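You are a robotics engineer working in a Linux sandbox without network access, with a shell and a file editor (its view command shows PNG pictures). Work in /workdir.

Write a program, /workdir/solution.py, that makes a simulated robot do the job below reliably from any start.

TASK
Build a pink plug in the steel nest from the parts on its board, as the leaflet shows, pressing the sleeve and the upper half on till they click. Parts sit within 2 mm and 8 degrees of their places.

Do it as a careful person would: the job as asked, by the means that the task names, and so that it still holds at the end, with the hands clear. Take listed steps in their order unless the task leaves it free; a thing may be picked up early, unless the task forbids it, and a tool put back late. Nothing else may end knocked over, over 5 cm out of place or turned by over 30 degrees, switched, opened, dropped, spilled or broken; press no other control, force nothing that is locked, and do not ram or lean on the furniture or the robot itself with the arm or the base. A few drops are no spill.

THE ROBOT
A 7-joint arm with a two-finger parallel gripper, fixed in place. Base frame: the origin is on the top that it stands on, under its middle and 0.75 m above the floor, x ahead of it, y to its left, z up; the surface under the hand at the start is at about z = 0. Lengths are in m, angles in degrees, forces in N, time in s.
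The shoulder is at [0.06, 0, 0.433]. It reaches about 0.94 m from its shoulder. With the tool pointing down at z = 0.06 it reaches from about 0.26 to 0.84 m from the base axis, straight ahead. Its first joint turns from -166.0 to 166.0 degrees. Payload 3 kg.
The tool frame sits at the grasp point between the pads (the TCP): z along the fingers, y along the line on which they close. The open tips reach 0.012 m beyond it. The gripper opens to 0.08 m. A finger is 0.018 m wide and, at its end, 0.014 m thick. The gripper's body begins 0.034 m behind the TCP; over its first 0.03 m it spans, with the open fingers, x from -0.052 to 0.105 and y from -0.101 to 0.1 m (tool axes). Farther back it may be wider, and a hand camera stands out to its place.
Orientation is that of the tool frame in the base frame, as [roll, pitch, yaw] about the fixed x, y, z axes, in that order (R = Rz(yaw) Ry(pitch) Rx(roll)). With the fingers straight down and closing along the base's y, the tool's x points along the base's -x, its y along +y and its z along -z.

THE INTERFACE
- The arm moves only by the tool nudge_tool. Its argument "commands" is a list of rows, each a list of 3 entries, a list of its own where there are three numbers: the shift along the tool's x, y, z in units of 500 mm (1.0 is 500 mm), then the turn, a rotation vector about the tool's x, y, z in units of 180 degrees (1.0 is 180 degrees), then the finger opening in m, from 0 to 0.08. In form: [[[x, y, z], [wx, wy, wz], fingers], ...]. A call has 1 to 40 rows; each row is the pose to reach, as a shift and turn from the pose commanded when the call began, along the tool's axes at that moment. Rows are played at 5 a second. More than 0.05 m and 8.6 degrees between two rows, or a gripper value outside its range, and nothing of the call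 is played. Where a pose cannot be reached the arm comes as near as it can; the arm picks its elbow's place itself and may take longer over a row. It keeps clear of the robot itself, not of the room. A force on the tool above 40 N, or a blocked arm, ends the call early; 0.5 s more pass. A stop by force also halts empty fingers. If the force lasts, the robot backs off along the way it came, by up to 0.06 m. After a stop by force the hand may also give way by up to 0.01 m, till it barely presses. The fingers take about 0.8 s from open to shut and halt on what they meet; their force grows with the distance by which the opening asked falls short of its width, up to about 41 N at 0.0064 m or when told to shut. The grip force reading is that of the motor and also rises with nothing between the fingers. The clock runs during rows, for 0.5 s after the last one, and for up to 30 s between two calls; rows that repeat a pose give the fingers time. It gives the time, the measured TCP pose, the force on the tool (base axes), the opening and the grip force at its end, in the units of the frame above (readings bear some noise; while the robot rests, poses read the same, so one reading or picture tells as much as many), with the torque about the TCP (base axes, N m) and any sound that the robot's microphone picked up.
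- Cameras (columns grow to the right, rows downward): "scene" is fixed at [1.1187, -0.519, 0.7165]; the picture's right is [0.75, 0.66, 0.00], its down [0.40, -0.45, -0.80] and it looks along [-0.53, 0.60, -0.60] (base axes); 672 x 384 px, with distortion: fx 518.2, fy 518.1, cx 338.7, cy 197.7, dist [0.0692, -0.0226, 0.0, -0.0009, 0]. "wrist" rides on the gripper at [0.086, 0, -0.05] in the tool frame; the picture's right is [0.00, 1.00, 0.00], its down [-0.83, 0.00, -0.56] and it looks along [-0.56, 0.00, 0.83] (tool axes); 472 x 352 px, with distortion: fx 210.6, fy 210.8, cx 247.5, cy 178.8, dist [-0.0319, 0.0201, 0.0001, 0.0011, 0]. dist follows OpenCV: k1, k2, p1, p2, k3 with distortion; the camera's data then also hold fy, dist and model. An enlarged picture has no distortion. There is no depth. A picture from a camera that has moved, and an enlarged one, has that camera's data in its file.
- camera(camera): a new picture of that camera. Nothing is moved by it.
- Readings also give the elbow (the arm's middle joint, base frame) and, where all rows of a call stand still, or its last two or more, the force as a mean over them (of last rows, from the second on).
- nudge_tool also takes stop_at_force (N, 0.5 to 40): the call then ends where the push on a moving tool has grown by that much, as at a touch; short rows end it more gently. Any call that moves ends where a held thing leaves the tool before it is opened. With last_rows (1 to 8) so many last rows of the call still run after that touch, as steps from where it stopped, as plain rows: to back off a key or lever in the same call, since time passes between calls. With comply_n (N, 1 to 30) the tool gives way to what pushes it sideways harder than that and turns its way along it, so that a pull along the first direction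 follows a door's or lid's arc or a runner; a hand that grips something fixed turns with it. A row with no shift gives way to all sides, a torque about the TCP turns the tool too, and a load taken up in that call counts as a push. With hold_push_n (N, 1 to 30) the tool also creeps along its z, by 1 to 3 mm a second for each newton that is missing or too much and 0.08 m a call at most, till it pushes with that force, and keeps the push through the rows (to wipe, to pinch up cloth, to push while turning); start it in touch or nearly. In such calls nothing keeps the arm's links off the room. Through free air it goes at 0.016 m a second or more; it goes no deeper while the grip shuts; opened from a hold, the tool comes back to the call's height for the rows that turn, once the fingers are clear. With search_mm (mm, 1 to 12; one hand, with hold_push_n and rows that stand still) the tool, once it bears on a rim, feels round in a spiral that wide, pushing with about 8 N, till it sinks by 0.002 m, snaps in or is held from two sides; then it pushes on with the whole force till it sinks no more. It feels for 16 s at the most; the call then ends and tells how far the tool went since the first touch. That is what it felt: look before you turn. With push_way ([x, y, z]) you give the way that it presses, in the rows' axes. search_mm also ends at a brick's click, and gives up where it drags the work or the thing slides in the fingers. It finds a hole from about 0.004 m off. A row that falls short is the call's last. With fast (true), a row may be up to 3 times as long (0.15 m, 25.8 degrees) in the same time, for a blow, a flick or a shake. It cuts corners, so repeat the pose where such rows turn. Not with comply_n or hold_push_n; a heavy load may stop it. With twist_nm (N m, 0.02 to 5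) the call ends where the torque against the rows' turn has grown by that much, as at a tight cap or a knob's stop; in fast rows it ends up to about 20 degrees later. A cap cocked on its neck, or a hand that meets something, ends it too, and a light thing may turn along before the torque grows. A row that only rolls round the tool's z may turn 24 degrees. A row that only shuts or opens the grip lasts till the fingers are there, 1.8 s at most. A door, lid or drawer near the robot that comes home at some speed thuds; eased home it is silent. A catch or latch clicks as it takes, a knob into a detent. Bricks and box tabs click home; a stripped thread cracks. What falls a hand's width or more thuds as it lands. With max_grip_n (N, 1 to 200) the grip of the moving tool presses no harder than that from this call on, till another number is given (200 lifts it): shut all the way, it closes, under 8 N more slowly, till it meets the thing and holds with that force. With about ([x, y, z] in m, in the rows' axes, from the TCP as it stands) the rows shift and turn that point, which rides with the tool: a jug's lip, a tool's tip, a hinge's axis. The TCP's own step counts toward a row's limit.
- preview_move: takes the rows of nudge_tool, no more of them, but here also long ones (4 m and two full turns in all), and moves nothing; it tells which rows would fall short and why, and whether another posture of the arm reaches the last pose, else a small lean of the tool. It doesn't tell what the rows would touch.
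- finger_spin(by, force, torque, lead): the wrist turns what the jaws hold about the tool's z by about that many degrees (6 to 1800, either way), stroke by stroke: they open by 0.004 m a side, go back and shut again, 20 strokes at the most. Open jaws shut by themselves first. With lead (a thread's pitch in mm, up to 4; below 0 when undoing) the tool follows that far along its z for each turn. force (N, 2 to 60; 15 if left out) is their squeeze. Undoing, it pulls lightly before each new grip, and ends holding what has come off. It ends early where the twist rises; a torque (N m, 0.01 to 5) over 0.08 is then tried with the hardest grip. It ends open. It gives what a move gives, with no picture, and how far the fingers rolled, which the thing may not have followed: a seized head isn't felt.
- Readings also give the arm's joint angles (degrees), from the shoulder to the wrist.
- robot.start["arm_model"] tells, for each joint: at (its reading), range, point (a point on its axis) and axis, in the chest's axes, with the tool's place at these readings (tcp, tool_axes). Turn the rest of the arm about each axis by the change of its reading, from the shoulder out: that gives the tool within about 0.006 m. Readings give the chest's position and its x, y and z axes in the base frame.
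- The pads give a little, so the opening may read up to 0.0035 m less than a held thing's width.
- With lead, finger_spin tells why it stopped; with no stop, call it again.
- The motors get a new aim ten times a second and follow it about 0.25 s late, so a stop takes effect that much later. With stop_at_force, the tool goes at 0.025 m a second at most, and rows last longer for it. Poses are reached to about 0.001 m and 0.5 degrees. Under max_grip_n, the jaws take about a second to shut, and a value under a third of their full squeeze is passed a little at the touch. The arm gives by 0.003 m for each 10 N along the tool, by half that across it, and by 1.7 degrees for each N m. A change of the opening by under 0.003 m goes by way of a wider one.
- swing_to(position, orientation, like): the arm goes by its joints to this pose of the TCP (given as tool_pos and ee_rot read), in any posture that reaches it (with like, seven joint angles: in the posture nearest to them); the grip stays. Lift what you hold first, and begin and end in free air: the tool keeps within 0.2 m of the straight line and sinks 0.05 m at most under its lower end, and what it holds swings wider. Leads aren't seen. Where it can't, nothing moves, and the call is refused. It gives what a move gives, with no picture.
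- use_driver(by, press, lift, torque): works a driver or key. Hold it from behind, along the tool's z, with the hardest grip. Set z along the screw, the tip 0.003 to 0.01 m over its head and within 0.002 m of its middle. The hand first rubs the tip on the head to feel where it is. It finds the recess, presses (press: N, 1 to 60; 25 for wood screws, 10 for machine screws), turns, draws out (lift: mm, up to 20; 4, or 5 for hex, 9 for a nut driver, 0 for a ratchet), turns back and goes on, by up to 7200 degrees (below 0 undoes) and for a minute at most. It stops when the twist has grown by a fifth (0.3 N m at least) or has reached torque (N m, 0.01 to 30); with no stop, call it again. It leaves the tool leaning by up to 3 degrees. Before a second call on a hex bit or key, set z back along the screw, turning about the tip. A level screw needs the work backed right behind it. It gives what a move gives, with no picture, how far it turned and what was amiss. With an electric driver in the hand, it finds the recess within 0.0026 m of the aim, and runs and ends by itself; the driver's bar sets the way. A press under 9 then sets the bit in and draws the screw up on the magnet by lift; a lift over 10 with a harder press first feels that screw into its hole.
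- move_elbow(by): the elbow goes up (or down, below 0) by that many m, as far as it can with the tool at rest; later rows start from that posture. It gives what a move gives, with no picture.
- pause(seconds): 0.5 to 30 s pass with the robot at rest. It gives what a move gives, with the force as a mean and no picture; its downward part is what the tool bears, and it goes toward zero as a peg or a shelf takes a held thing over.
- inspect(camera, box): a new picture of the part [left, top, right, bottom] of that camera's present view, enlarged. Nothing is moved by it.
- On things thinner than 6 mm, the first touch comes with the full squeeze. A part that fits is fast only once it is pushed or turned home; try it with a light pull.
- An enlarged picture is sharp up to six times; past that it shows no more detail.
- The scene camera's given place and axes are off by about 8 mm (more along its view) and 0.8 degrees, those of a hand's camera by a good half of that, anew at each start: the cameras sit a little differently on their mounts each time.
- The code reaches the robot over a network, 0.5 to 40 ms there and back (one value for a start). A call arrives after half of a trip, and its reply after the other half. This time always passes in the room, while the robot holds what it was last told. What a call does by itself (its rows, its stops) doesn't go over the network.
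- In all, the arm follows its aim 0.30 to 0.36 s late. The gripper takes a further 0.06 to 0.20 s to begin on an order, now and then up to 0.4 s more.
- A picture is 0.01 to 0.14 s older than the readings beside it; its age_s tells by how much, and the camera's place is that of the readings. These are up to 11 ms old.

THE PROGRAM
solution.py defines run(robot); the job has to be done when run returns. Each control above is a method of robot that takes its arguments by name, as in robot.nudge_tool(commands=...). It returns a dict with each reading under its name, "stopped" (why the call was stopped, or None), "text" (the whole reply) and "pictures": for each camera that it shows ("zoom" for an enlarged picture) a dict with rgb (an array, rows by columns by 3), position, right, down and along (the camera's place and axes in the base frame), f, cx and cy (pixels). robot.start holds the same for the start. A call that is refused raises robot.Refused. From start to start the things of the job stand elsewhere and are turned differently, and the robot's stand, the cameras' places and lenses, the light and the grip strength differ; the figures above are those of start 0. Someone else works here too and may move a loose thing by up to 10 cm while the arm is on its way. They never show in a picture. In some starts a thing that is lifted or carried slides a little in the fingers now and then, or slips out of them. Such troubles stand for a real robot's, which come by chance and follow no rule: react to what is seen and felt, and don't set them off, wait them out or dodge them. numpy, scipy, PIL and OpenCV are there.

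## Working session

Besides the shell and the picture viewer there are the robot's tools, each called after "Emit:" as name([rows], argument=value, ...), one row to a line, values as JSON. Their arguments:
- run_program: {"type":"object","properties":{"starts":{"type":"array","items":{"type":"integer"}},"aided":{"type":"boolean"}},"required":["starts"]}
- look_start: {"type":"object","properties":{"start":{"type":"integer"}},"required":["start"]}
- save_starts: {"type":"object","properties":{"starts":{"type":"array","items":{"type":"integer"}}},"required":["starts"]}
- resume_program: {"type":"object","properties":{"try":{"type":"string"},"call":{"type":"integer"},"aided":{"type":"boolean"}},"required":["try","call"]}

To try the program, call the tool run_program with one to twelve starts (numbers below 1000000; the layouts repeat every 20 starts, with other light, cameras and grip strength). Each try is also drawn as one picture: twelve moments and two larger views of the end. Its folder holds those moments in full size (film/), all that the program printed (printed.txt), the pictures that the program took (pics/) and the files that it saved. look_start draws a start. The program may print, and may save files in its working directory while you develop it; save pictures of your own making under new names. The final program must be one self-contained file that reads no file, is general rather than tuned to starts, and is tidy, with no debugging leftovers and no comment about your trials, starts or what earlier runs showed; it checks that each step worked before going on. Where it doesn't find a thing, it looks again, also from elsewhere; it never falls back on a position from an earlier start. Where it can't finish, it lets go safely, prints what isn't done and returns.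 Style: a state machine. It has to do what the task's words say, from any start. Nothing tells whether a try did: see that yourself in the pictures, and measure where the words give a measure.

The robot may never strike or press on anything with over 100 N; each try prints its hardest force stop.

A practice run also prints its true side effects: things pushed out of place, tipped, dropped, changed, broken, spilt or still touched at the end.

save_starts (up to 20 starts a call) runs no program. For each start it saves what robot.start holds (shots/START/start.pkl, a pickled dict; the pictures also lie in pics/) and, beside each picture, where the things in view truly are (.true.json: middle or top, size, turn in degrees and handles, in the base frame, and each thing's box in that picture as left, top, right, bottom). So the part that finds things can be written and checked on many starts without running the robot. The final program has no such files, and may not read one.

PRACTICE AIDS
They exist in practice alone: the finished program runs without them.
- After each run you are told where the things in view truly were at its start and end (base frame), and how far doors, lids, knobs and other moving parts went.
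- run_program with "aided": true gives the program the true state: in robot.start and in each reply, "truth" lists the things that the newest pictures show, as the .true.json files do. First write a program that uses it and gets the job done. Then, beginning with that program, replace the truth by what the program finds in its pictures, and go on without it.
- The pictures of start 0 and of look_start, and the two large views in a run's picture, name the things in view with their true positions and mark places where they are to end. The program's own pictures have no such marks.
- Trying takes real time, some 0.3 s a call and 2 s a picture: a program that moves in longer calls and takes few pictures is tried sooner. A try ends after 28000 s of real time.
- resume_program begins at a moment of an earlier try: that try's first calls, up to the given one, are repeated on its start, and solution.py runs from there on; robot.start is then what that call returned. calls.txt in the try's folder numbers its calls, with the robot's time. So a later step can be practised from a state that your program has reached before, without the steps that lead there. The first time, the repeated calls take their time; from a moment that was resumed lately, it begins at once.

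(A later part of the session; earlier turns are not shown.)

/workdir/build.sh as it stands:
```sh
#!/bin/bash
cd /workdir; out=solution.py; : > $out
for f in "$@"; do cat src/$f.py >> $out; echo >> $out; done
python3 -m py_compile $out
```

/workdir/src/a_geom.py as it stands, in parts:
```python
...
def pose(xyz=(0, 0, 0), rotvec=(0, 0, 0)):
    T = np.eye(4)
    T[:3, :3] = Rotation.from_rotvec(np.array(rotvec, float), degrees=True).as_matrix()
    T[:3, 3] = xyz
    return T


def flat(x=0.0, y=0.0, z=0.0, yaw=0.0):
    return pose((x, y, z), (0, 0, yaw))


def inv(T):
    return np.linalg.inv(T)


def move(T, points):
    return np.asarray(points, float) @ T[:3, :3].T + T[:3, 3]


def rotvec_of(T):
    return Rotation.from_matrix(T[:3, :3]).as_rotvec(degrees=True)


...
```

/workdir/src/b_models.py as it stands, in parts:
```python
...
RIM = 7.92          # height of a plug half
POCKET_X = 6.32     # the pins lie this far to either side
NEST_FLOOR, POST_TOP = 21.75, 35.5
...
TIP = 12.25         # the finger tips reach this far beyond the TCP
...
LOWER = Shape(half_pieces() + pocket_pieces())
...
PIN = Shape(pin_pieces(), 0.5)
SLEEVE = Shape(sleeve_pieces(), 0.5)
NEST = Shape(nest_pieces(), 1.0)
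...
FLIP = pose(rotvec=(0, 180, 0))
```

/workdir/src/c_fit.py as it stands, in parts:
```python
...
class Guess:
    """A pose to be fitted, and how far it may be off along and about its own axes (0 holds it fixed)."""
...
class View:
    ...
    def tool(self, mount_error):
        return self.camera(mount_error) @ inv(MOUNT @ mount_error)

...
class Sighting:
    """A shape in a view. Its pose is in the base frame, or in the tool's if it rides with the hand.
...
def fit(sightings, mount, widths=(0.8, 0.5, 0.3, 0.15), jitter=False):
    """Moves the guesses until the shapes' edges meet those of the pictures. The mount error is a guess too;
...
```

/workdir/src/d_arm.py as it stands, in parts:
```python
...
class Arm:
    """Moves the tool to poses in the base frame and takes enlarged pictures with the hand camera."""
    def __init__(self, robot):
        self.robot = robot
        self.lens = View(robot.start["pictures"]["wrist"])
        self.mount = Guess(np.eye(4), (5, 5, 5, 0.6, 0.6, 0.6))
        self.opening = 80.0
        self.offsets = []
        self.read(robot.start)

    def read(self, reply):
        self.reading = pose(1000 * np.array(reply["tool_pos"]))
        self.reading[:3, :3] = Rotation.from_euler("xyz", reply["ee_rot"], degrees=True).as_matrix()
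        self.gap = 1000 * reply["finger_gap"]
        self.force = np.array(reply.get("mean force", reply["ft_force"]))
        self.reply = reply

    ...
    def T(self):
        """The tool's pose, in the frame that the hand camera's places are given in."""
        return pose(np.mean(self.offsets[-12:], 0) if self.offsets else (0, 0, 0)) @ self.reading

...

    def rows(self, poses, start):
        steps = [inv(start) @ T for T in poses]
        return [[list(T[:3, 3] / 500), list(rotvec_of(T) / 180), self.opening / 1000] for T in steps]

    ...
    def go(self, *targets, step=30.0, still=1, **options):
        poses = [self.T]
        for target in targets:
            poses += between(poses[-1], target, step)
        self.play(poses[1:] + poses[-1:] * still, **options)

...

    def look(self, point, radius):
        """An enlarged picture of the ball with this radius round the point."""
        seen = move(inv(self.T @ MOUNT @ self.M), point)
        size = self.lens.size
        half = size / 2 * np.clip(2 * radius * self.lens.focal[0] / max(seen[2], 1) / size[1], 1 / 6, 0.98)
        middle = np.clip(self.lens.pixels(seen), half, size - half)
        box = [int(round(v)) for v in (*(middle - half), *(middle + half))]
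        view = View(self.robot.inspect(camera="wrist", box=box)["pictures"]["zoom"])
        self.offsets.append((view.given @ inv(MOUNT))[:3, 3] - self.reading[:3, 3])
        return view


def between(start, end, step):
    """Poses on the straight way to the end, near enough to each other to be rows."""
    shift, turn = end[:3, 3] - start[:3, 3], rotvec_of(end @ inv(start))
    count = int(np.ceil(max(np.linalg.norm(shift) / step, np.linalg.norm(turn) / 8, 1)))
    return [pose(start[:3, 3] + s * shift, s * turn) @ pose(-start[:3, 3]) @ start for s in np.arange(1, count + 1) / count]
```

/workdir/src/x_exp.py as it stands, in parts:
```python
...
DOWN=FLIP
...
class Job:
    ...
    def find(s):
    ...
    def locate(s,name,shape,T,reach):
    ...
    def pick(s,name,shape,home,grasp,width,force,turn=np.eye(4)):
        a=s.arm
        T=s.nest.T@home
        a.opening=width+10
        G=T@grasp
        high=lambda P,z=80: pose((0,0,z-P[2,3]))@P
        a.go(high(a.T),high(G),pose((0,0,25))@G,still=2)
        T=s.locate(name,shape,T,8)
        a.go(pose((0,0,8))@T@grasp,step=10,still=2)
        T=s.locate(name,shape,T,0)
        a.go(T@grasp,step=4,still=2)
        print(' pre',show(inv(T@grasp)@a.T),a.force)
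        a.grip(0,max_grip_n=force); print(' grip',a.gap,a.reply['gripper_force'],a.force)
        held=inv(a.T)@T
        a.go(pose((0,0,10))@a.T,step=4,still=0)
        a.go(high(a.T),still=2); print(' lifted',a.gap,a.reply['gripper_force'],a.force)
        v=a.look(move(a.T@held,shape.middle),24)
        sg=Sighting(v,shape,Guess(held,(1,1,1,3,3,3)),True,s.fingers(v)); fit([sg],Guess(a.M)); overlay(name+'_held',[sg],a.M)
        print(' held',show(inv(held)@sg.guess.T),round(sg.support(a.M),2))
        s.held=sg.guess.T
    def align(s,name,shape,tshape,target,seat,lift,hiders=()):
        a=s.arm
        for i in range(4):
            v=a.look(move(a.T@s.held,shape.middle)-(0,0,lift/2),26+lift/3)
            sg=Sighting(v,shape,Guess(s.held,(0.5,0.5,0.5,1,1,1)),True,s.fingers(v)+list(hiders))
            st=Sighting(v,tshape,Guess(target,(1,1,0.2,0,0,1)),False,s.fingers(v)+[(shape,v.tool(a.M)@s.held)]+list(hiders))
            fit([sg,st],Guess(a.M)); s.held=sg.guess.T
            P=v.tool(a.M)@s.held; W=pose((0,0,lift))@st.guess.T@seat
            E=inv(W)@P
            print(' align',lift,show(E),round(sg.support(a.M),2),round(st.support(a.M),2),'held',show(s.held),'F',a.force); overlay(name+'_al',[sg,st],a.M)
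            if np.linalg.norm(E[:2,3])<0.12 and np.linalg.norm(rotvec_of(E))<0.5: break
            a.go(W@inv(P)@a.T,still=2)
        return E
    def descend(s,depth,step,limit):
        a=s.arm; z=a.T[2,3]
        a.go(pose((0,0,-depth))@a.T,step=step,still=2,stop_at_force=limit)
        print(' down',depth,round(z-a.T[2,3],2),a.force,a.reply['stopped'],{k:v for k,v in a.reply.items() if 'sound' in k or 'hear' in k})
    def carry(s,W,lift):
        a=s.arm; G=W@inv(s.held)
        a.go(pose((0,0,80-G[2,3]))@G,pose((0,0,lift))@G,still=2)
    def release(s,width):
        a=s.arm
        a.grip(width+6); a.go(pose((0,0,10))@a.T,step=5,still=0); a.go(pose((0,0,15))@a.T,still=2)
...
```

Emit:
run_program(starts=[0])

```text
start 0: the program ran to its end; ended at 108 s after 73 calls; force stops 0; side effects: none; picture: runs/007_start0/film.png
truly, at the start (base frame, m): lower plug half middle [0.345, 0.044, 0.023], turned 0.0 degrees; terminal pin middle [0.556, 0.036, 0.024], turned 0.0 degrees; terminal pin middle [0.598, 0.036, 0.024], turned 0.0 degrees; cord sleeve middle [0.575, 0.105, 0.024], turned 0.0 degrees; upper plug half middle [0.345, 0.109, 0.023], turned 0.0 degrees; steel plug nest middle [0.46, 0.07, 0.027], turned 0.0 degrees; plug work board middle [0.46, 0.07, 0.011], turned 0.0 degrees
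truly, at the end (base frame, m): lower plug half middle [0.345, 0.044, 0.023], turned 0.0 degrees; terminal pin middle [0.556, 0.036, 0.024], turned 0.0 degrees; terminal pin middle [0.598, 0.036, 0.024], turned 0.0 degrees; cord sleeve middle [0.575, 0.105, 0.024], turned 0.0 degrees; upper plug half middle [0.345, 0.109, 0.023], turned 0.0 degrees; steel plug nest middle [0.46, 0.07, 0.027], turned 0.0 degrees; plug work board middle [0.46, 0.07, 0.011], turned 0.0 degrees; plug pin middle [0.484, 0.386, 0.002], turned -122.0 degrees; plug pin middle [0.468, 0.396, 0.002], turned 81.0 degrees; yellow screwdriver middle [0.395, 0.404, 0.008], turned 4.0 degrees; socket box middle [0.642, 0.4, 0.019], turned 28.0 degrees; plug leaflet middle [0.856, 0.171, 0.133], turned -1.0 degrees
 0.3] err [0.6 0.3 0.5] [0. 0. 0.] [28.2, 28.4, -9.4, 147.1, 43.2, 6.5, -23.1]
z cmd [-0. -0. -0.] err [0.6 0.3 0.8] [0. 0. 0.] [28.2, 28.4, -9.4, 147.1, 43.2, 6.5, -23.1]
z cmd [-0.  -0.  -0.3] err [0.3 0.1 0. ] [0. 0. 0.] [28.0, 28.6, -9.2, 147.0, 43.4, 6.4, -23.2]
z cmd [-0.  -0.  -0.6] err [0.3 0.2 0.4] [0. 0. 0.] [28.0, 28.6, -9.2, 147.0, 43.4, 6.4, -23.2]
z cmd [-0.  -0.  -0.3] err [0.3 0.2 0.1] [0. 0. 0.] [28.0, 28.6, -9.2, 147.0, 43.4, 6.4, -23.2]
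z cmd [-0. -0. -0.] err [0.4 0.5 0.9] [0. 0. 0.] [28.2, 28.4, -9.4, 147.1, 43.2, 6.5, -23.1]
hop cmd [-0. -0. -0.] err [0.5 0.4 1. ] [0. 0. 0.] [28.2, 28.4, -9.4, 147.1, 43.2, 6.5, -23.0]
hop cmd [-0. -0. -0.] err [0.5 0.4 0.4] [0. 0. 0.] [28.0, 28.5, -9.2, 147.1, 43.2, 6.5, -23.1]
hop cmd [-0. -0. -0.] err [0.6 0.4 0.4] [0. 0. 0.] [28.0, 28.5, -9.2, 147.1, 43.1, 6.4, -23.0]
hop cmd [ 0.3 -0.  -0. ] err [0.5 0.4 0.4] [0. 0. 0.] [28.0, 28.5, -9.2, 147.1, 43.0, 6.5, -22.9]
hop cmd [ 0.6 -0.  -0. ] err [0.7 0.  0.3] [0. 0. 0.] [28.0, 28.5, -9.2, 147.0, 42.9, 6.5, -22.9]
hop cmd [ 0.3 -0.  -0. ] err [1.  0.  0.6] [0. 0. 0.] [28.0, 28.5, -9.3, 147.1, 42.8, 6.5, -22.8]
hop cmd [-0.   0.3 -0. ] err [ 0.4 -0.   0.7] [0. 0. 0.] [27.9, 28.4, -9.2, 147.2, 42.8, 6.4, -22.8]
hop cmd [-0.   0.6 -0. ] err [ 0.4 -0.2  0. ] [0. 0. 0.] [27.7, 28.5, -9.0, 147.2, 42.8, 6.3, -22.8]
hop cmd [-0. -0. -0.] err [0.5 0.5 0.2] [0. 0. 0.] [27.8, 28.5, -9.0, 147.2, 42.7, 6.3, -22.7]
down cmd [-0. -0. -1.] err [0.3 0.4 0.3] [0. 0. 0.] [27.5, 28.7, -8.8, 147.1, 42.9, 6.2, -22.9]
down cmd [-0. -0. -2.] err [0.2 0.3 0.3] [0. 0. 0.] [27.3, 28.9, -8.5, 147.0, 43.0, 6.0, -23.0]
down cmd [-0. -0. -3.] err [0.4 0.3 0. ] [0. 0. 0.] [27.1, 29.1, -8.3, 146.9, 43.1, 5.9, -23.1]
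down cmd [-0. -0. -4.] err [0.3 0.3 0. ] [0. 0. 0.] [26.9, 29.3, -8.0, 146.8, 43.2, 5.7, -23.3]
down cmd [-0. -0. -5.] err [0.5 0.2 0. ] [0. 0. 0.] [26.6, 29.5, -7.8, 146.7, 43.4, 5.6, -23.4]
down cmd [-0. -0. -6.] err [0.5 0.2 1. ] [0. 0. 0.] [26.6, 29.5, -7.8, 146.7, 43.4, 5.6, -23.4]
down cmd [-0. -0. -7.] err [0.3 0.5 0.3] [0. 0. 0.] [26.3, 29.8, -7.4, 146.5, 43.5, 5.4, -23.6]
down cmd [-0. -0. -8.] err [ 0.2  0.4 -0.3] [0. 0. 0.] [26.1, 30.0, -7.2, 146.4, 43.7, 5.2, -23.7]
still cmd [-0. -0. -8.] err [ 0.2  0.4 -0.3] [0. 0. 0.] [26.1, 30.0, -7.2, 146.4, 43.7, 5.2, -23.7]
still cmd [-0. -0. -8.] err [ 0.2  0.4 -0.3] [0. 0. 0.] [26.1, 30.0, -7.2, 146.4, 43.7, 5.2, -23.7]
still cmd [-0. -0. -8.] err [ 0.2  0.4 -0.3] [0. 0. 0.] [26.1, 30.0, -7.2, 146.4, 43.7, 5.2, -23.7]
```

```bash
cd /workdir && cat runs/007_start0/printed.txt | head -52
```

```text
still cmd [0. 0. 0.] err [0.  0.  0.1] [0. 0. 0.] [28.1, 28.6, -9.2, 147.1, 43.6, 6.4, -23.4]
still cmd [0. 0. 0.] err [0.  0.  0.1] [0. 0. 0.] [28.1, 28.6, -9.2, 147.1, 43.6, 6.4, -23.4]
still cmd [0. 0. 0.] err [0.  0.  0.1] [0. 0. 0.] [28.1, 28.6, -9.2, 147.1, 43.6, 6.4, -23.4]
still cmd [0. 0. 0.] err [0.  0.  0.1] [0. 0. 0.] [28.1, 28.6, -9.2, 147.1, 43.6, 6.4, -23.4]
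x cmd [0.3 0.  0. ] err [-0.3  0.   0.1] [0. 0. 0.] [28.1, 28.6, -9.2, 147.1, 43.6, 6.4, -23.4]
x cmd [0.6 0.  0. ] err [ 0.7  0.  -0.1] [0. 0. 0.] [28.1, 28.7, -9.3, 147.0, 43.4, 6.5, -23.3]
x cmd [0.9 0.  0. ] err [0.4 0.  0. ] [0. 0. 0.] [28.1, 28.6, -9.3, 147.0, 43.4, 6.5, -23.3]
x cmd [1.2 0.  0. ] err [0.1 0.  0. ] [0. 0. 0.] [28.1, 28.6, -9.3, 147.0, 43.4, 6.5, -23.3]
x cmd [1.5 0.  0. ] err [0.2 0.5 0.6] [0. 0. 0.] [28.4, 28.6, -9.5, 146.9, 43.3, 6.7, -23.1]
x cmd [1.8 0.  0. ] err [-0.1  0.5  0.5] [0. 0. 0.] [28.4, 28.6, -9.6, 146.9, 43.3, 6.7, -23.1]
x cmd [1.5 0.  0. ] err [0.2 0.5 0.5] [0. 0. 0.] [28.4, 28.6, -9.6, 146.9, 43.3, 6.7, -23.1]
x cmd [1.2 0.  0. ] err [0.5 0.4 0.5] [0. 0. 0.] [28.4, 28.6, -9.6, 146.9, 43.3, 6.7, -23.1]
x cmd [0.9 0.  0. ] err [-0.  -0.1  0.4] [0. 0. 0.] [28.2, 28.5, -9.4, 147.1, 43.4, 6.6, -23.3]
x cmd [0.6 0.  0. ] err [ 0.3 -0.1  0.4] [0. 0. 0.] [28.2, 28.5, -9.4, 147.1, 43.3, 6.6, -23.3]
x cmd [0.3 0.  0. ] err [ 0.6 -0.1  0.4] [0. 0. 0.] [28.2, 28.5, -9.4, 147.1, 43.3, 6.6, -23.3]
x cmd [-0.  0.  0.] err [ 0.9 -0.1  0.4] [0. 0. 0.] [28.2, 28.5, -9.4, 147.1, 43.3, 6.6, -23.3]
x cmd [-0.3  0.   0. ] err [ 1.2 -0.1  0.4] [0. 0. 0.] [28.2, 28.5, -9.4, 147.1, 43.3, 6.6, -23.3]
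x cmd [-0.6  0.   0. ] err [0.4 0.  0.4] [0. 0. 0.] [28.1, 28.5, -9.2, 147.2, 43.5, 6.4, -23.3]
x cmd [-0.3  0.   0. ] err [0.1 0.  0.4] [0. 0. 0.] [28.1, 28.5, -9.2, 147.2, 43.5, 6.4, -23.3]
x cmd [-0.  0.  0.] err [-0.2  0.   0.4] [0. 0. 0.] [28.1, 28.5, -9.2, 147.2, 43.5, 6.4, -23.3]
y cmd [-0.   0.3  0. ] err [-0.2 -0.3  0.4] [0. 0. 0.] [28.1, 28.5, -9.2, 147.2, 43.5, 6.4, -23.3]
y cmd [-0.   0.6  0. ] err [0.4 0.1 0.5] [0. 0. 0.] [28.2, 28.5, -9.3, 147.1, 43.4, 6.5, -23.2]
y cmd [-0.   0.9  0. ] err [ 0.4 -0.2  0.5] [0. 0. 0.] [28.2, 28.5, -9.3, 147.1, 43.4, 6.5, -23.2]
y cmd [-0.   1.2  0. ] err [-0.1  0.1  0.3] [0. 0. 0.] [28.3, 28.5, -9.2, 147.2, 43.5, 6.4, -23.1]
y cmd [-0.   1.5  0. ] err [-0.1 -0.3  0.3] [0. 0. 0.] [28.3, 28.5, -9.2, 147.2, 43.5, 6.4, -23.1]
y cmd [-0.   1.8  0. ] err [-0.1 -0.6  0.3] [0. 0. 0.] [28.3, 28.5, -9.2, 147.2, 43.5, 6.4, -23.1]
y cmd [-0.   1.5  0. ] err [-0.1 -0.3  0.3] [0. 0. 0.] [28.3, 28.5, -9.2, 147.2, 43.5, 6.4, -23.1]
y cmd [-0.   1.2  0. ] err [-0.1  0.   0.3] [0. 0. 0.] [28.3, 28.5, -9.2, 147.2, 43.5, 6.4, -23.1]
y cmd [-0.   0.9  0. ] err [ 0.5 -0.4  0.2] [0. 0. 0.] [28.2, 28.5, -9.3, 147.1, 43.4, 6.5, -23.2]
y cmd [-0.   0.6  0. ] err [ 0.5 -0.1  0.2] [0. 0. 0.] [28.2, 28.5, -9.3, 147.1, 43.4, 6.5, -23.2]
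y cmd [-0.   0.3  0. ] err [0.5 0.3 0.2] [0. 0. 0.] [28.2, 28.5, -9.3, 147.1, 43.4, 6.5, -23.2]
y cmd [-0. -0.  0.] err [0.5 0.6 0.2] [0. 0. 0.] [28.2, 28.5, -9.3, 147.1, 43.4, 6.5, -23.2]
y cmd [-0.  -0.3  0. ] err [0.5 0.9 0.2] [0. 0. 0.] [28.2, 28.5, -9.3, 147.1, 43.4, 6.5, -23.2]
y cmd [-0.  -0.6  0. ] err [ 0.3 -0.4  0.2] [0. 0. 0.] [27.9, 28.5, -9.2, 147.1, 43.4, 6.4, -23.4]
y cmd [-0.  -0.3  0. ] err [0.5 0.7 0.9] [0. 0. 0.] [28.3, 28.4, -9.5, 147.2, 43.3, 6.6, -23.1]
y cmd [-0. -0.  0.] err [0.5 0.4 0.8] [0. 0. 0.] [28.3, 28.4, -9.4, 147.1, 43.3, 6.6, -23.1]
z cmd [-0.  -0.   0.3] err [0.5 0.4 0.5] [0. 0. 0.] [28.3, 28.4, -9.4, 147.1, 43.3, 6.6, -23.1]
z cmd [-0.  -0.   0.6] err [0.5 0.4 0.2] [0. 0. 0.] [28.3, 28.4, -9.4, 147.1, 43.3, 6.6, -23.1]
z cmd [-0.  -0.   0.9] err [ 0.5  0.4 -0.1] [0. 0. 0.] [28.3, 28.4, -9.4, 147.1, 43.3, 6.6, -23.1]
z cmd [-0.  -0.   1.2] err [0.5 0.2 0.7] [0. 0. 0.] [28.5, 28.2, -9.7, 147.2, 43.1, 6.7, -23.0]
z cmd [-0.  -0.   1.5] err [0.5 0.2 0.4] [0. 0. 0.] [28.5, 28.2, -9.6, 147.2, 43.1, 6.7, -23.0]
z cmd [-0.  -0.   1.8] err [0.6 0.2 1. ] [0. 0. 0.] [28.7, 28.0, -9.9, 147.3, 43.0, 6.8, -22.8]
z cmd [-0.  -0.   1.5] err [0.5 0.4 0.3] [0. 0. 0.] [28.4, 28.2, -9.6, 147.2, 43.1, 6.7, -23.0]
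z cmd [-0.  -0.   1.2] err [0.5 0.4 0.7] [0. 0. 0.] [28.5, 28.2, -9.6, 147.2, 43.1, 6.7, -23.0]
z cmd [-0.  -0.   0.9] err [0.5 0.4 0.9] [0. 0. 0.] [28.5, 28.2, -9.6, 147.2, 43.1, 6.7, -23.0]
z cmd [-0.  -0.   0.6] err [0.6 0.3 0.2] [0. 0. 0.] [28.2, 28.4, -9.4, 147.1, 43.2, 6.5, -23.1]
z cmd [-0.  -0.   0.3] err [0.6 0.3 0.5] [0. 0. 0.] [28.2, 28.4, -9.4, 147.1, 43.2, 6.5, -23.1]
z cmd [-0. -0. -0.] err [0.6 0.3 0.8] [0. 0. 0.] [28.2, 28.4, -9.4, 147.1, 43.2, 6.5, -23.1]
z cmd [-0.  -0.  -0.3] err [0.3 0.1 0. ] [0. 0. 0.] [28.0, 28.6, -9.2, 147.0, 43.4, 6.4, -23.2]
z cmd [-0.  -0.  -0.6] err [0.3 0.2 0.4] [0. 0. 0.] [28.0, 28.6, -9.2, 147.0, 43.4, 6.4, -23.2]
z cmd [-0.  -0.  -0.3] err [0.3 0.2 0.1] [0. 0. 0.] [28.0, 28.6, -9.2, 147.0, 43.4, 6.4, -23.2]
z cmd [-0. -0. -0.] err [0.4 0.5 0.9] [0. 0. 0.] [28.2, 28.4, -9.4, 147.1, 43.2, 6.5, -23.1]
```

```bash
cd /workdir && cat > src/x_small.py <<'E'
np.set_printoptions(suppress=True,linewidth=200)
def show(T): return np.round(np.r_[T[:3,3],rotvec_of(T)],2)
def run(robot):
    a=Arm(robot); a.mount.T=pose((1.02,-3.1,-2.76),(-0.07,0.36,0.13))
    a.go(flat(460,70,300)@FLIP,flat(480,70,80)@FLIP,still=3)
    nest=flat(459.47,70.68,9)
    def where():
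        v=a.look(move(nest,(0,0,25)),32); g=Guess(nest,(2,2,2,0,0,1)); fit([Sighting(v,NEST,g)],Guess(a.M))
        return nest@inv(g.T)@v.tool(a.M)
    C=a.T; rng=np.random.default_rng(1)
    modes={'roll':lambda G:[G@flat(yaw=y) for y in (2,-2,0,0,0)],
           'roll2':lambda G:[G@flat(yaw=y) for y in (4,0,0,0)],
           'hop':lambda G:[G@flat(z=-z) for z in (3,1.5,0,0,0)],
           'hop2':lambda G:[G@flat(z=-z) for z in (6,0,0,0)],
           'side':lambda G:[G@flat(y=y) for y in (3,1.5,0,0,0)]}
    for name,f in modes.items():
        Es=[]
        for k in range(7):
            G=pose(rng.uniform(-0.8,0.8,3))@flat(480,70,80)@FLIP
            a.read(robot.nudge_tool(commands=a.rows(f(G),C))); C=G
            W=where(); Es.append(np.r_[W[:3,3]-G[:3,3],rotvec_of(W@inv(G)),a.reading[:3,3]-W[:3,3]])
        Es=np.array(Es); print(name,'mean',Es.mean(0).round(2),'sd',Es.std(0).round(2)); print(Es[:,:6].round(2).T[[0,1,2,5]])
E
./build.sh a_geom b_models c_fit d_arm x_small
```

```text
(no output)
```

Emit:
run_program(starts=[0])

```text
start 0: the program ran to its end; ended at 62 s after 71 calls; force stops 0; side effects: none; picture: runs/008_start0/film.png
truly, at the start (base frame, m): lower plug half middle [0.345, 0.044, 0.023], turned 0.0 degrees; terminal pin middle [0.556, 0.036, 0.024], turned 0.0 degrees; terminal pin middle [0.598, 0.036, 0.024], turned 0.0 degrees; cord sleeve middle [0.575, 0.105, 0.024], turned 0.0 degrees; upper plug half middle [0.345, 0.109, 0.023], turned 0.0 degrees; steel plug nest middle [0.46, 0.07, 0.027], turned 0.0 degrees; plug work board middle [0.46, 0.07, 0.011], turned 0.0 degrees
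truly, at the end (base frame, m): lower plug half middle [0.345, 0.044, 0.023], turned 0.0 degrees; terminal pin middle [0.556, 0.036, 0.024], turned 0.0 degrees; terminal pin middle [0.598, 0.036, 0.024], turned 0.0 degrees; cord sleeve middle [0.575, 0.105, 0.024], turned 0.0 degrees; steel plug nest middle [0.46, 0.07, 0.027], turned 0.0 degrees; plug work board middle [0.46, 0.07, 0.011], turned 0.0 degrees; plug pin middle [0.484, 0.386, 0.002], turned -122.0 degrees; plug pin middle [0.468, 0.396, 0.002], turned 81.0 degrees; yellow screwdriver middle [0.395, 0.404, 0.008], turned 4.0 degrees; socket box middle [0.642, 0.4, 0.019], turned 28.0 degrees; plug leaflet middle [0.856, 0.171, 0.133], turned -1.0 degrees
roll mean [-0.25  1.03 -0.35  0.05  0.07  0.02  0.57 -0.65 -0.09] sd [0.21 0.21 0.39 0.01 0.01 0.09 0.09 0.09 0.1 ]
[[-0.31 -0.27 -0.2  -0.3  -0.64 -0.17  0.14]
 [ 0.65  0.99  0.87  1.13  1.07  1.38  1.11]
 [-0.39 -0.93 -0.12 -0.11 -0.92 -0.13  0.16]
 [ 0.18 -0.03  0.08 -0.01 -0.12  0.01  0.02]]
roll2 mean [-0.31  1.3  -0.22  0.15 -0.02  0.02  0.62 -0.63 -0.04] sd [0.22 0.25 0.27 0.04 0.03 0.08 0.09 0.08 0.08]
[[-0.33 -0.51 -0.13 -0.47 -0.18  0.05 -0.62]
 [ 1.04  1.38  1.6   1.55  0.98  1.05  1.5 ]
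 [-0.13 -0.38 -0.11 -0.78 -0.17 -0.18  0.18]
 [ 0.03 -0.11  0.08 -0.08  0.09  0.11  0.04]]
hop mean [-0.36  1.09 -0.27  0.19 -0.06  0.04  0.62 -0.69 -0.04] sd [0.32 0.29 0.2  0.01 0.01 0.01 0.05 0.07 0.07]
[[-0.74 -0.7  -0.14  0.15 -0.39 -0.61 -0.08]
 [ 1.17  0.69  1.38  0.74  0.9   1.41  1.36]
 [-0.17 -0.3  -0.1  -0.46  0.07 -0.52 -0.39]
 [ 0.03  0.05  0.03  0.03  0.04  0.03  0.03]]
hop2 mean [-0.44  1.18 -0.22  0.19 -0.06  0.03  0.54 -0.71 -0.13] sd [0.31 0.2  0.31 0.01 0.01 0.   0.09 0.1  0.07]
[[-0.13 -0.04 -0.68 -0.69 -0.33 -0.26 -0.96]
 [ 0.89  1.42  1.48  1.19  1.12  0.96  1.22]
 [ 0.16 -0.39 -0.15  0.07 -0.66 -0.6   0.05]
 [ 0.03  0.03  0.03  0.03  0.03  0.02  0.04]]
side mean [-0.38  1.52 -0.33  0.2  -0.06  0.03  0.63 -0.7  -0.13] sd [0.31 0.39 0.2  0.   0.01 0.01 0.13 0.09 0.1 ]
[[ 0.14 -0.3  -0.49 -0.86 -0.09 -0.42 -0.62]
 [ 1.54  0.82  1.64  1.36  1.27  1.97  2.03]
 [ 0.02 -0.22 -0.37 -0.52 -0.55 -0.52 -0.19]
 [ 0.03  0.03  0.04  0.05  0.03  0.03  0.03]]
```

```bash
cd /workdir && python3 - <<'E'
import numpy as np,re
np.set_printoptions(suppress=True,linewidth=200,precision=2)
rng=np.random.default_rng(1); G=np.array([rng.uniform(-0.8,0.8,3) for k in range(35)])
L=[l for l in open('runs/008_start0/printed.txt') if l.strip().startswith('[')]
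A=np.array([[float(x) for x in re.findall(r'-?\d+\.\d*',l)] for l in L]).reshape(5,4,7)
E=A[:,:3].transpose(0,2,1).reshape(35,3); E-=E.mean(0)
P=G+E
for k in range(1,35): print(k//7,'want',G[k]-P[k-1],'moved',P[k]-P[k-1],'err',E[k], 'cmd',G[k])
E
```

```text
0 want [ 0.66 -0.45  0.56] moved [ 0.74 -0.68 -0.09] err [ 0.08 -0.23 -0.65] cmd [ 0.72 -0.3  -0.12]
0 want [-0.27  0.39  0.85] moved [-0.12  0.04  1.01] err [ 0.15 -0.35  0.16] cmd [ 0.52 -0.15  0.08]
0 want [-1.43  0.91 -0.18] moved [-1.38  0.81 -0.01] err [ 0.05 -0.09  0.17] cmd [-0.76  0.41  0.06]
0 want [ 0.44  0.15 -0.54] moved [ 0.14 -0.   -1.19] err [-0.29 -0.15 -0.64] cmd [-0.27  0.46 -0.31]
0 want [ 0.49 -0.89  0.8 ] moved [ 0.67 -0.74  0.95] err [0.18 0.16 0.15] cmd [-0.07 -0.59 -0.16]
0 want [-0.58  0.05  0.41] moved [-0.09 -0.06  0.85] err [ 0.49 -0.11  0.44] cmd [-0.47 -0.38  0.4 ]
1 want [-0.36  0.47 -0.07] moved [-0.35  0.29  0.08] err [ 0.02 -0.18  0.15] cmd [-0.35 -0.02  0.77]
1 want [ 1.07  0.57 -0.85] moved [ 0.91  0.72 -0.95] err [-0.16  0.16 -0.1 ] cmd [0.74 0.36 0.07]
1 want [-0.93 -1.06  0.79] moved [-0.72 -0.68  0.96] err [0.22 0.38 0.17] cmd [-0.36 -0.54  0.75]
1 want [ 0.16 -0.45 -0.72] moved [ 0.04 -0.12 -1.22] err [-0.12  0.33 -0.5 ] cmd [ 0.03 -0.61  0.2 ]
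1 want [0.54 0.47 0.97] moved [0.71 0.23 1.08] err [ 0.17 -0.24  0.11] cmd [0.44 0.18 0.67]
1 want [-1.35  0.11 -0.84] moved [-0.95 -0.07 -0.74] err [ 0.4  -0.17  0.1 ] cmd [-0.74  0.05 -0.07]
1 want [-0.36  0.35  0.53] moved [-0.63  0.63  0.99] err [-0.27  0.28  0.46] cmd [-0.7   0.23  0.56]
2 want [ 1.12 -0.89 -0.48] moved [ 0.73 -0.94 -0.37] err [-0.39 -0.05  0.11] cmd [ 0.15 -0.38  0.54]
2 want [ 0.26  0.46 -0.25] moved [-0.09 -0.08 -0.27] err [-0.35 -0.53 -0.02] cmd [0.02 0.02 0.4 ]
2 want [-0.23  1.03 -0.09] moved [-0.02  1.18  0.09] err [0.21 0.16 0.18] cmd [-0.56  0.51  0.29]
2 want [ 0.81 -1.16  0.01] moved [ 1.31 -1.64 -0.17] err [ 0.5  -0.48 -0.18] cmd [ 0.46 -0.49  0.48]
2 want [-1.45  0.31  0.27] moved [-1.49 -0.02  0.61] err [-0.04 -0.32  0.35] cmd [-0.49 -0.67  0.57]
2 want [ 1.11  1.6  -0.96] moved [ 0.85  1.78 -1.2 ] err [-0.26  0.19 -0.24] cmd [ 0.58  0.6  -0.04]
2 want [-0.68 -1.58  0.52] moved [-0.41 -1.44  0.41] err [ 0.27  0.14 -0.11] cmd [-0.36 -0.79  0.23]
3 want [ 0.45  1.19 -0.47] moved [ 0.66  0.86 -0.03] err [ 0.22 -0.33  0.44] cmd [ 0.35  0.54 -0.35]
3 want [-1.03  0.02  0.4 ] moved [-0.72  0.22  0.29] err [ 0.31  0.2  -0.11] cmd [-0.46  0.22  0.49]
3 want [ 0.89 -0.98 -0.41] moved [ 0.56 -0.72 -0.28] err [-0.33  0.26  0.13] cmd [ 0.74 -0.56 -0.03]
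3 want [0.22 0.18 0.04] moved [-0.12  0.15  0.39] err [-0.34 -0.03  0.35] cmd [ 0.63 -0.12  0.14]
3 want [-1.05  0.44  0.18] moved [-1.03  0.33 -0.2 ] err [ 0.02 -0.1  -0.38] cmd [-0.76  0.28  0.67]
3 want [ 1.27  0.44 -0.03] moved [ 1.35  0.18 -0.35] err [ 0.09 -0.26 -0.32] cmd [0.52 0.62 0.26]
3 want [-1.02  0.08 -0.4 ] moved [-1.63  0.07 -0.07] err [-0.61 -0.    0.33] cmd [-0.41  0.43 -0.46]
4 want [ 1.55 -1.12  0.65] moved [ 2.04 -0.81  0.95] err [0.49 0.32 0.3 ] cmd [ 0.53 -0.7   0.52]
4 want [-1.55  0.18 -1.11] moved [-1.51 -0.22 -1.05] err [ 0.05 -0.4   0.06] cmd [-0.54 -0.2  -0.29]
4 want [0.79 0.09 0.07] moved [ 0.65  0.51 -0.02] err [-0.14  0.42 -0.09] cmd [ 0.31 -0.51 -0.17]
4 want [-0.95 -0.28  0.13] moved [-1.47 -0.15 -0.11] err [-0.51  0.14 -0.24] cmd [-0.79 -0.38 -0.13]
4 want [0.67 0.46 0.18] moved [ 0.93  0.5  -0.1 ] err [ 0.26  0.05 -0.27] cmd [-0.63  0.21 -0.19]
4 want [ 0.73 -0.01  0.35] moved [0.66 0.73 0.11] err [-0.07  0.75 -0.24] cmd [ 0.36  0.25 -0.11]
4 want [ 0.3  -0.78  0.85] moved [0.03 0.03 0.94] err [-0.27  0.81  0.09] cmd [0.59 0.21 0.5 ]
```

```bash
cd /workdir && cat > src/x_small.py <<'E'
np.set_printoptions(suppress=True,linewidth=200)
def run(robot):
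    a=Arm(robot); a.mount.T=pose((1.02,-3.1,-2.76),(-0.07,0.36,0.13))
    a.go(flat(460,70,300)@FLIP,flat(480,70,80)@FLIP,still=3)
    nest=flat(459.47,70.68,9)
    def where():
        v=a.look(move(nest,(0,0,25)),32); g=Guess(nest,(2,2,2,0,0,1)); fit([Sighting(v,NEST,g)],Guess(a.M))
        return nest@inv(g.T)@v.tool(a.M)
    C=C0=a.T; W0=W=where(); last=a.reading.copy()
    def seq(tag,steps,**kw):
        nonlocal C,W,last
        for d in steps:
            G=pose(d[:3])@C@pose(rotvec=d[3:] if len(d)>3 else (0,0,0))
            a.read(robot.nudge_tool(commands=a.rows([G]*3,C),**kw)); C=G
            if np.abs(a.reading-last)[:3,3].max()>0.25 or np.abs(rotvec_of(inv(last)@a.reading)).max()>0.05:
                W1=where(); print(tag,'cmd',(C-C0)[:3,3].round(2),rotvec_of(C@inv(C0)).round(2),'at',(W1-W0)[:3,3].round(2),rotvec_of(W1@inv(W0)).round(2),'d',(W1-W)[:3,3].round(2)); W=W1; last=a.reading.copy()
    u=np.array([1,1,0])*0.1414
    seq('u',[u]*20+[-u]*20)
    x=np.array([1,0,0])*0.2
    seq('x',[x]*20+[-x]*20)
    z=np.array([0,0,1])*0.2
    seq('z',[z]*15+[-z]*15)
    r=np.array([0,0,0,0,0.15,0])
    seq('r',[r]*12+[-r]*12)
    seq('xs',[x]*15,stop_at_force=10)
E
./build.sh a_geom b_models c_fit d_arm x_small
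```

```text
(no output)
```

Emit:
run_program(starts=[0])

```text
start 0: the program ran to its end; ended at 198 s after 185 calls; force stops 0; side effects: none; picture: runs/009_start0/film.png
truly, at the start (base frame, m): lower plug half middle [0.345, 0.044, 0.023], turned 0.0 degrees; terminal pin middle [0.556, 0.036, 0.024], turned 0.0 degrees; terminal pin middle [0.598, 0.036, 0.024], turned 0.0 degrees; cord sleeve middle [0.575, 0.105, 0.024], turned 0.0 degrees; upper plug half middle [0.345, 0.109, 0.023], turned 0.0 degrees; steel plug nest middle [0.46, 0.07, 0.027], turned 0.0 degrees; plug work board middle [0.46, 0.07, 0.011], turned 0.0 degrees
truly, at the end (base frame, m): lower plug half middle [0.345, 0.044, 0.023], turned 0.0 degrees; terminal pin middle [0.556, 0.036, 0.024], turned 0.0 degrees; terminal pin middle [0.598, 0.036, 0.024], turned 0.0 degrees; cord sleeve middle [0.575, 0.105, 0.024], turned 0.0 degrees; steel plug nest middle [0.46, 0.07, 0.027], turned 0.0 degrees; plug work board middle [0.46, 0.07, 0.011], turned 0.0 degrees; plug pin middle [0.484, 0.386, 0.002], turned -122.0 degrees; plug pin middle [0.468, 0.396, 0.002], turned 81.0 degrees; yellow screwdriver middle [0.395, 0.404, 0.008], turned 4.0 degrees; socket box middle [0.642, 0.4, 0.019], turned 28.0 degrees; plug leaflet middle [0.856, 0.171, 0.133], turned -1.0 degrees
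] [ 0.01 -0.02  0.  ] d [-0.77 -0.69 -0.  ]
x cmd [2.6 0.  0. ] [0. 0. 0.] at [2.42 0.37 0.56] [-0.   -0.01  0.01] d [-0.42  0.55  0.74]
x cmd [2.2 0.  0. ] [0. 0. 0.] at [ 1.67 -0.29  0.56] [-0.01 -0.02  0.  ] d [-0.75 -0.65  0.  ]
x cmd [1.4 0.  0. ] [0. 0. 0.] at [1.14 0.15 0.44] [ 0.01 -0.    0.01] d [-0.54  0.43 -0.13]
x cmd [0.2 0.  0. ] [0. 0. 0.] at [-0.31  0.18  0.4 ] [ 0.   -0.01  0.02] d [-1.45  0.03 -0.04]
z cmd [0.  0.  0.8] [0. 0. 0.] at [-0.3   0.19  1.39] [-0.   -0.01  0.01] d [0.01 0.02 0.99]
z cmd [0.  0.  1.6] [0. 0. 0.] at [-0.36  0.19  2.34] [-0.   -0.01  0.01] d [-0.06 -0.01  0.96]
z cmd [0.  0.  2.8] [0. 0. 0.] at [-0.33  0.17  3.31] [0.01 0.02 0.02] d [ 0.03 -0.01  0.97]
z cmd [0.  0.  2.4] [0. 0. 0.] at [-0.36  0.14  2.22] [0.   0.01 0.  ] d [-0.03 -0.03 -1.09]
z cmd [0.  0.  1.4] [0. 0. 0.] at [-0.43  0.15  1.4 ] [ 0.01 -0.01  0.  ] d [-0.07  0.01 -0.82]
z cmd [0.  0.  0.6] [0. 0. 0.] at [-0.43  0.18  0.36] [0.01 0.   0.01] d [-0.    0.03 -1.04]
r cmd [0. 0. 0.] [ 0.    0.45 -0.  ] at [ 0.06 -0.1   0.44] [0.01 0.44 0.01] d [ 0.49 -0.28  0.07]
r cmd [0. 0. 0.] [ 0.   0.9 -0. ] at [0.2  0.32 0.38] [0.1  0.99 0.09] d [ 0.14  0.42 -0.06]
r cmd [0. 0. 0.] [ 0.   1.5 -0. ] at [-0.18 -0.1   0.41] [-0.23  1.35  0.07] d [-0.38 -0.42  0.03]
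r cmd [0. 0. 0.] [ 0.    1.65 -0.  ] at [-0.02 -0.14  0.48] [0.13 1.68 0.07] d [ 0.17 -0.04  0.07]
r cmd [0. 0. 0.] [ 0.   1.2 -0. ] at [-0.19 -0.08  0.34] [-0.26  1.36  0.06] d [-0.17  0.05 -0.14]
r cmd [0. 0. 0.] [ 0.    1.05 -0.  ] at [-0.23 -0.15  0.4 ] [0.09 0.98 0.07] d [-0.04 -0.07  0.06]
r cmd [0. 0. 0.] [ 0.    0.45 -0.  ] at [-0.41 -0.16  0.32] [0.06 0.28 0.07] d [-0.18 -0.01 -0.07]
r cmd [0. 0. 0.] [ 0.   0.3 -0. ] at [-0.38 -0.14  0.33] [0.06 0.28 0.07] d [0.03 0.02 0.01]
xs cmd [0.4 0.  0. ] [0. 0. 0.] at [0.36 0.5  0.28] [0.05 0.27 0.08] d [ 0.75  0.64 -0.06]
xs cmd [0.8 0.  0. ] [0. 0. 0.] at [0.36 0.5  0.3 ] [0.05 0.27 0.08] d [-0.   -0.    0.03]
xs cmd [1. 0. 0.] [0. 0. 0.] at [ 1.04 -0.26  0.24] [0.04 0.26 0.07] d [ 0.67 -0.76 -0.06]
xs cmd [1.2 0.  0. ] [0. 0. 0.] at [ 1.04 -0.25  0.26] [0.04 0.26 0.07] d [0.01 0.02 0.02]
xs cmd [1.4 0.  0. ] [0. 0. 0.] at [ 1.03 -0.23  0.27] [0.04 0.26 0.08] d [-0.01  0.01  0.01]
xs cmd [1.6 0.  0. ] [0. 0. 0.] at [1.81 0.37 0.23] [0.06 0.26 0.07] d [ 0.78  0.6  -0.04]
xs cmd [2.6 0.  0. ] [0. 0. 0.] at [ 2.48 -0.39  0.2 ] [0.05 0.27 0.07] d [ 0.67 -0.76 -0.04]
xs cmd [2.8 0.  0. ] [0. 0. 0.] at [3.24 0.3  0.15] [0.05 0.27 0.08] d [ 0.76  0.69 -0.04]
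```

```bash
cd /workdir && head -24 runs/009_start0/printed.txt
```

```text
u cmd [0.99 0.99 0.  ] [0. 0. 0.] at [0.76 0.69 0.02] [0.   0.   0.01] d [0.76 0.69 0.02]
u cmd [1.98 1.98 0.  ] [0. 0. 0.] at [ 1.52  1.35 -0.  ] [0.01 0.   0.01] d [ 0.76  0.65 -0.03]
u cmd [1.13 1.13 0.  ] [0. 0. 0.] at [0.78 0.67 0.01] [ 0.01 -0.01  0.01] d [-0.74 -0.68  0.02]
u cmd [0.28 0.28 0.  ] [0. 0. 0.] at [0.04 0.   0.  ] [-0.   -0.    0.01] d [-0.74 -0.67 -0.01]
x cmd [1.2 0.  0. ] [0. 0. 0.] at [ 1.42 -0.06 -0.11] [-0.   -0.02  0.01] d [ 1.38 -0.06 -0.11]
x cmd [2.6 0.  0. ] [0. 0. 0.] at [ 2.84 -0.17 -0.14] [0.01 0.   0.01] d [ 1.41 -0.11 -0.04]
x cmd [3.6 0.  0. ] [0. 0. 0.] at [ 3.61  0.51 -0.17] [-0.01  0.    0.02] d [ 0.77  0.68 -0.03]
x cmd [3.4 0.  0. ] [0. 0. 0.] at [ 2.84 -0.18 -0.18] [ 0.01 -0.02  0.  ] d [-0.77 -0.69 -0.  ]
x cmd [2.6 0.  0. ] [0. 0. 0.] at [2.42 0.37 0.56] [-0.   -0.01  0.01] d [-0.42  0.55  0.74]
x cmd [2.2 0.  0. ] [0. 0. 0.] at [ 1.67 -0.29  0.56] [-0.01 -0.02  0.  ] d [-0.75 -0.65  0.  ]
x cmd [1.4 0.  0. ] [0. 0. 0.] at [1.14 0.15 0.44] [ 0.01 -0.    0.01] d [-0.54  0.43 -0.13]
x cmd [0.2 0.  0. ] [0. 0. 0.] at [-0.31  0.18  0.4 ] [ 0.   -0.01  0.02] d [-1.45  0.03 -0.04]
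z cmd [0.  0.  0.8] [0. 0. 0.] at [-0.3   0.19  1.39] [-0.   -0.01  0.01] d [0.01 0.02 0.99]
z cmd [0.  0.  1.6] [0. 0. 0.] at [-0.36  0.19  2.34] [-0.   -0.01  0.01] d [-0.06 -0.01  0.96]
z cmd [0.  0.  2.8] [0. 0. 0.] at [-0.33  0.17  3.31] [0.01 0.02 0.02] d [ 0.03 -0.01  0.97]
z cmd [0.  0.  2.4] [0. 0. 0.] at [-0.36  0.14  2.22] [0.   0.01 0.  ] d [-0.03 -0.03 -1.09]
z cmd [0.  0.  1.4] [0. 0. 0.] at [-0.43  0.15  1.4 ] [ 0.01 -0.01  0.  ] d [-0.07  0.01 -0.82]
z cmd [0.  0.  0.6] [0. 0. 0.] at [-0.43  0.18  0.36] [0.01 0.   0.01] d [-0.    0.03 -1.04]
r cmd [0. 0. 0.] [ 0.    0.45 -0.  ] at [ 0.06 -0.1   0.44] [0.01 0.44 0.01] d [ 0.49 -0.28  0.07]
r cmd [0. 0. 0.] [ 0.   0.9 -0. ] at [0.2  0.32 0.38] [0.1  0.99 0.09] d [ 0.14  0.42 -0.06]
r cmd [0. 0. 0.] [ 0.   1.5 -0. ] at [-0.18 -0.1   0.41] [-0.23  1.35  0.07] d [-0.38 -0.42  0.03]
r cmd [0. 0. 0.] [ 0.    1.65 -0.  ] at [-0.02 -0.14  0.48] [0.13 1.68 0.07] d [ 0.17 -0.04  0.07]
r cmd [0. 0. 0.] [ 0.   1.2 -0. ] at [-0.19 -0.08  0.34] [-0.26  1.36  0.06] d [-0.17  0.05 -0.14]
r cmd [0. 0. 0.] [ 0.    1.05 -0.  ] at [-0.23 -0.15  0.4 ] [0.09 0.98 0.07] d [-0.04 -0.07  0.06]
```

```bash
cd /workdir && python3 - <<'E'
s=open('src/d_arm.py').read()
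a=s.index('    def rows(self'); b=s.index('    def look(')
s=s[:a]+'''    def rows(self, poses):
        steps = [inv(self.aim) @ T for T in poses]
        return [[list(T[:3, 3] / 500), list(rotvec_of(T) / 180), self.opening / 1000] for T in steps]

    def play(self, poses, **options):
        """Plays rows. The arm lands within a millimetre of its aim, so the aim is filtered from the readings."""
        way = inv(self.aim) @ poses[-1]
        self.read(self.robot.nudge_tool(commands=self.rows(poses), **options))
        self.aim = poses[-1].copy()
        self.doubt += 1e-4 * (way[:3, 3] @ way[:3, 3] + np.sum(rotvec_of(way) ** 2)) + 0.003
        miss = inv(self.aim) @ self.T
        if self.reply["stopped"]:
            self.aim, self.doubt = self.T, 0.1
        elif np.linalg.norm(self.force) < 1.5:
            gain = self.doubt / (self.doubt + 0.1)
            self.aim = self.aim @ pose(gain * miss[:3, 3], gain * rotvec_of(miss))
            self.doubt *= 1 - gain

    def go(self, *targets, step=30.0, still=1, **options):
        poses = [self.aim]
        for target in targets:
            poses += between(poses[-1], target, step)
        self.play(poses[1:] + poses[-1:] * still, **options)

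    def settle(self, target, slack):
        """Comes down on the target again and again, till the tool rests within the slack along its own axes."""
        for attempt in range(14):
            side = move(flat(yaw=137 * attempt), (1.5, 0, 0))
            self.play([target @ pose(side + (0, 0, -3), side), target @ flat(z=-1), target, target])
            if (np.abs(inv(target) @ self.T)[:3, 3] < slack).all():
                break
        print('  settle', attempt + 1, (inv(target) @ self.T)[:3, 3].round(2))

    def grip(self, opening, **options):
        self.opening = float(opening)
        self.play([self.aim] * 3, **options)

'''+s[b:]
s=s.replace('''        self.read(robot.start)
''','''        self.read(robot.start)
        self.aim, self.doubt = self.T, 0.1
''')
open('src/d_arm.py','w').write(s)
s=open('src/x_exp.py').read()
s=s.replace("a.go(T@grasp,step=4,still=2)","a.go(T@grasp@flat(z=-3),step=4,still=0); a.settle(T@grasp,(0.5,0.6,0.3))")
s=s.replace("def align(s,name,shape,tshape,target,seat,lift,hiders=()):","def align(s,name,shape,tshape,target,seat,lift,hiders=(),slack=(0.4,0.4,0.7)):")
s=s.replace("""            if np.linalg.norm(E[:2,3])<0.12 and np.linalg.norm(rotvec_of(E))<0.5: break
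            a.go(W@inv(P)@a.T,still=2)""","""            if (np.abs(inv(a.T)@W@inv(P)@a.T)[:3,3]<np.array(slack)+0.05).all() and np.linalg.norm(rotvec_of(E))<1: break
            a.settle(W@inv(P)@a.T,slack)""")
s=s.replace("{k:v for k,v in a.reply.items() if 'sound' in k or 'hear' in k}","{k:v for k,v in a.reply.items() if k not in KEYS}").replace("a.reply['stopped'],","bool(a.reply['stopped']),")
s=s[:s.index('def run(')]+'''
KEYS=['stopped', 'text', 't', 'tool_pos', 'ee_rot', 'ft_force', 'moment', 'finger_gap', 'gripper_force', 'joint angles', 'elbow', 'chest position', 'chest axes', 'pictures','mean force',"joints allow a turn about the tool's z of"]
def run(robot):
    j=Job(robot); a=j.arm
    j.find()
    seat=flat(0,-1.52,NEST_FLOOR)
    j.pick('low',LOWER,flat(-115,-26.4,10),flat(0,4,1.5+TIP,90)@DOWN,27.3,20)
    j.carry(j.nest.T@seat,17); j.align('low',LOWER,NEST,j.nest.T,seat,17)
    j.descend(14,2,5); j.descend(4,0.5,3); j.release(27.3)
    L=j.locate('low',LOWER,j.nest.T@seat,0)
    NH=[(NEST,j.nest.T)]
    for x,side in ((96,1),(138,-1)):
        j.pick('pin',PIN,flat(x,-34.9,10),flat(0,0.2,4.5+TIP,0)@DOWN,29,15)
        seat=flat(side*POCKET_X,22.2,2.1)
        j.carry(L@seat,10); j.align('pin',PIN,LOWER,L,seat,7 if side<0 else 5,NH,(0.15,0.4,0.7))
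        j.descend(8,0.4,2.5); j.release(29)
        j.locate('pin',PIN,L@seat,0)
    j.pick('slv',SLEEVE,flat(115,34.7,14.75),flat(0,0,0.5+TIP,0)@DOWN,23,30)
    seat=flat(0,-28.8,RIM)
    j.carry(L@seat,12); j.align('slv',SLEEVE,LOWER,L,seat,8,NH,(0.4,0.3,0.7))
    j.descend(8,0.5,3)
    j.align('slv',SLEEVE,LOWER,L,seat,0,NH,(9,9,9))
    for k in range(4): 
        j.descend(2,0.5,20)
    j.align('slv',SLEEVE,LOWER,L,seat,0,NH,(9,9,9))
    j.release(23)
    j.locate('slv',SLEEVE,L@seat,0)
'''
open('src/x_exp.py','w').write(s)
E
./build.sh a_geom b_models c_fit d_arm x_exp
```

```text
(no output)
```

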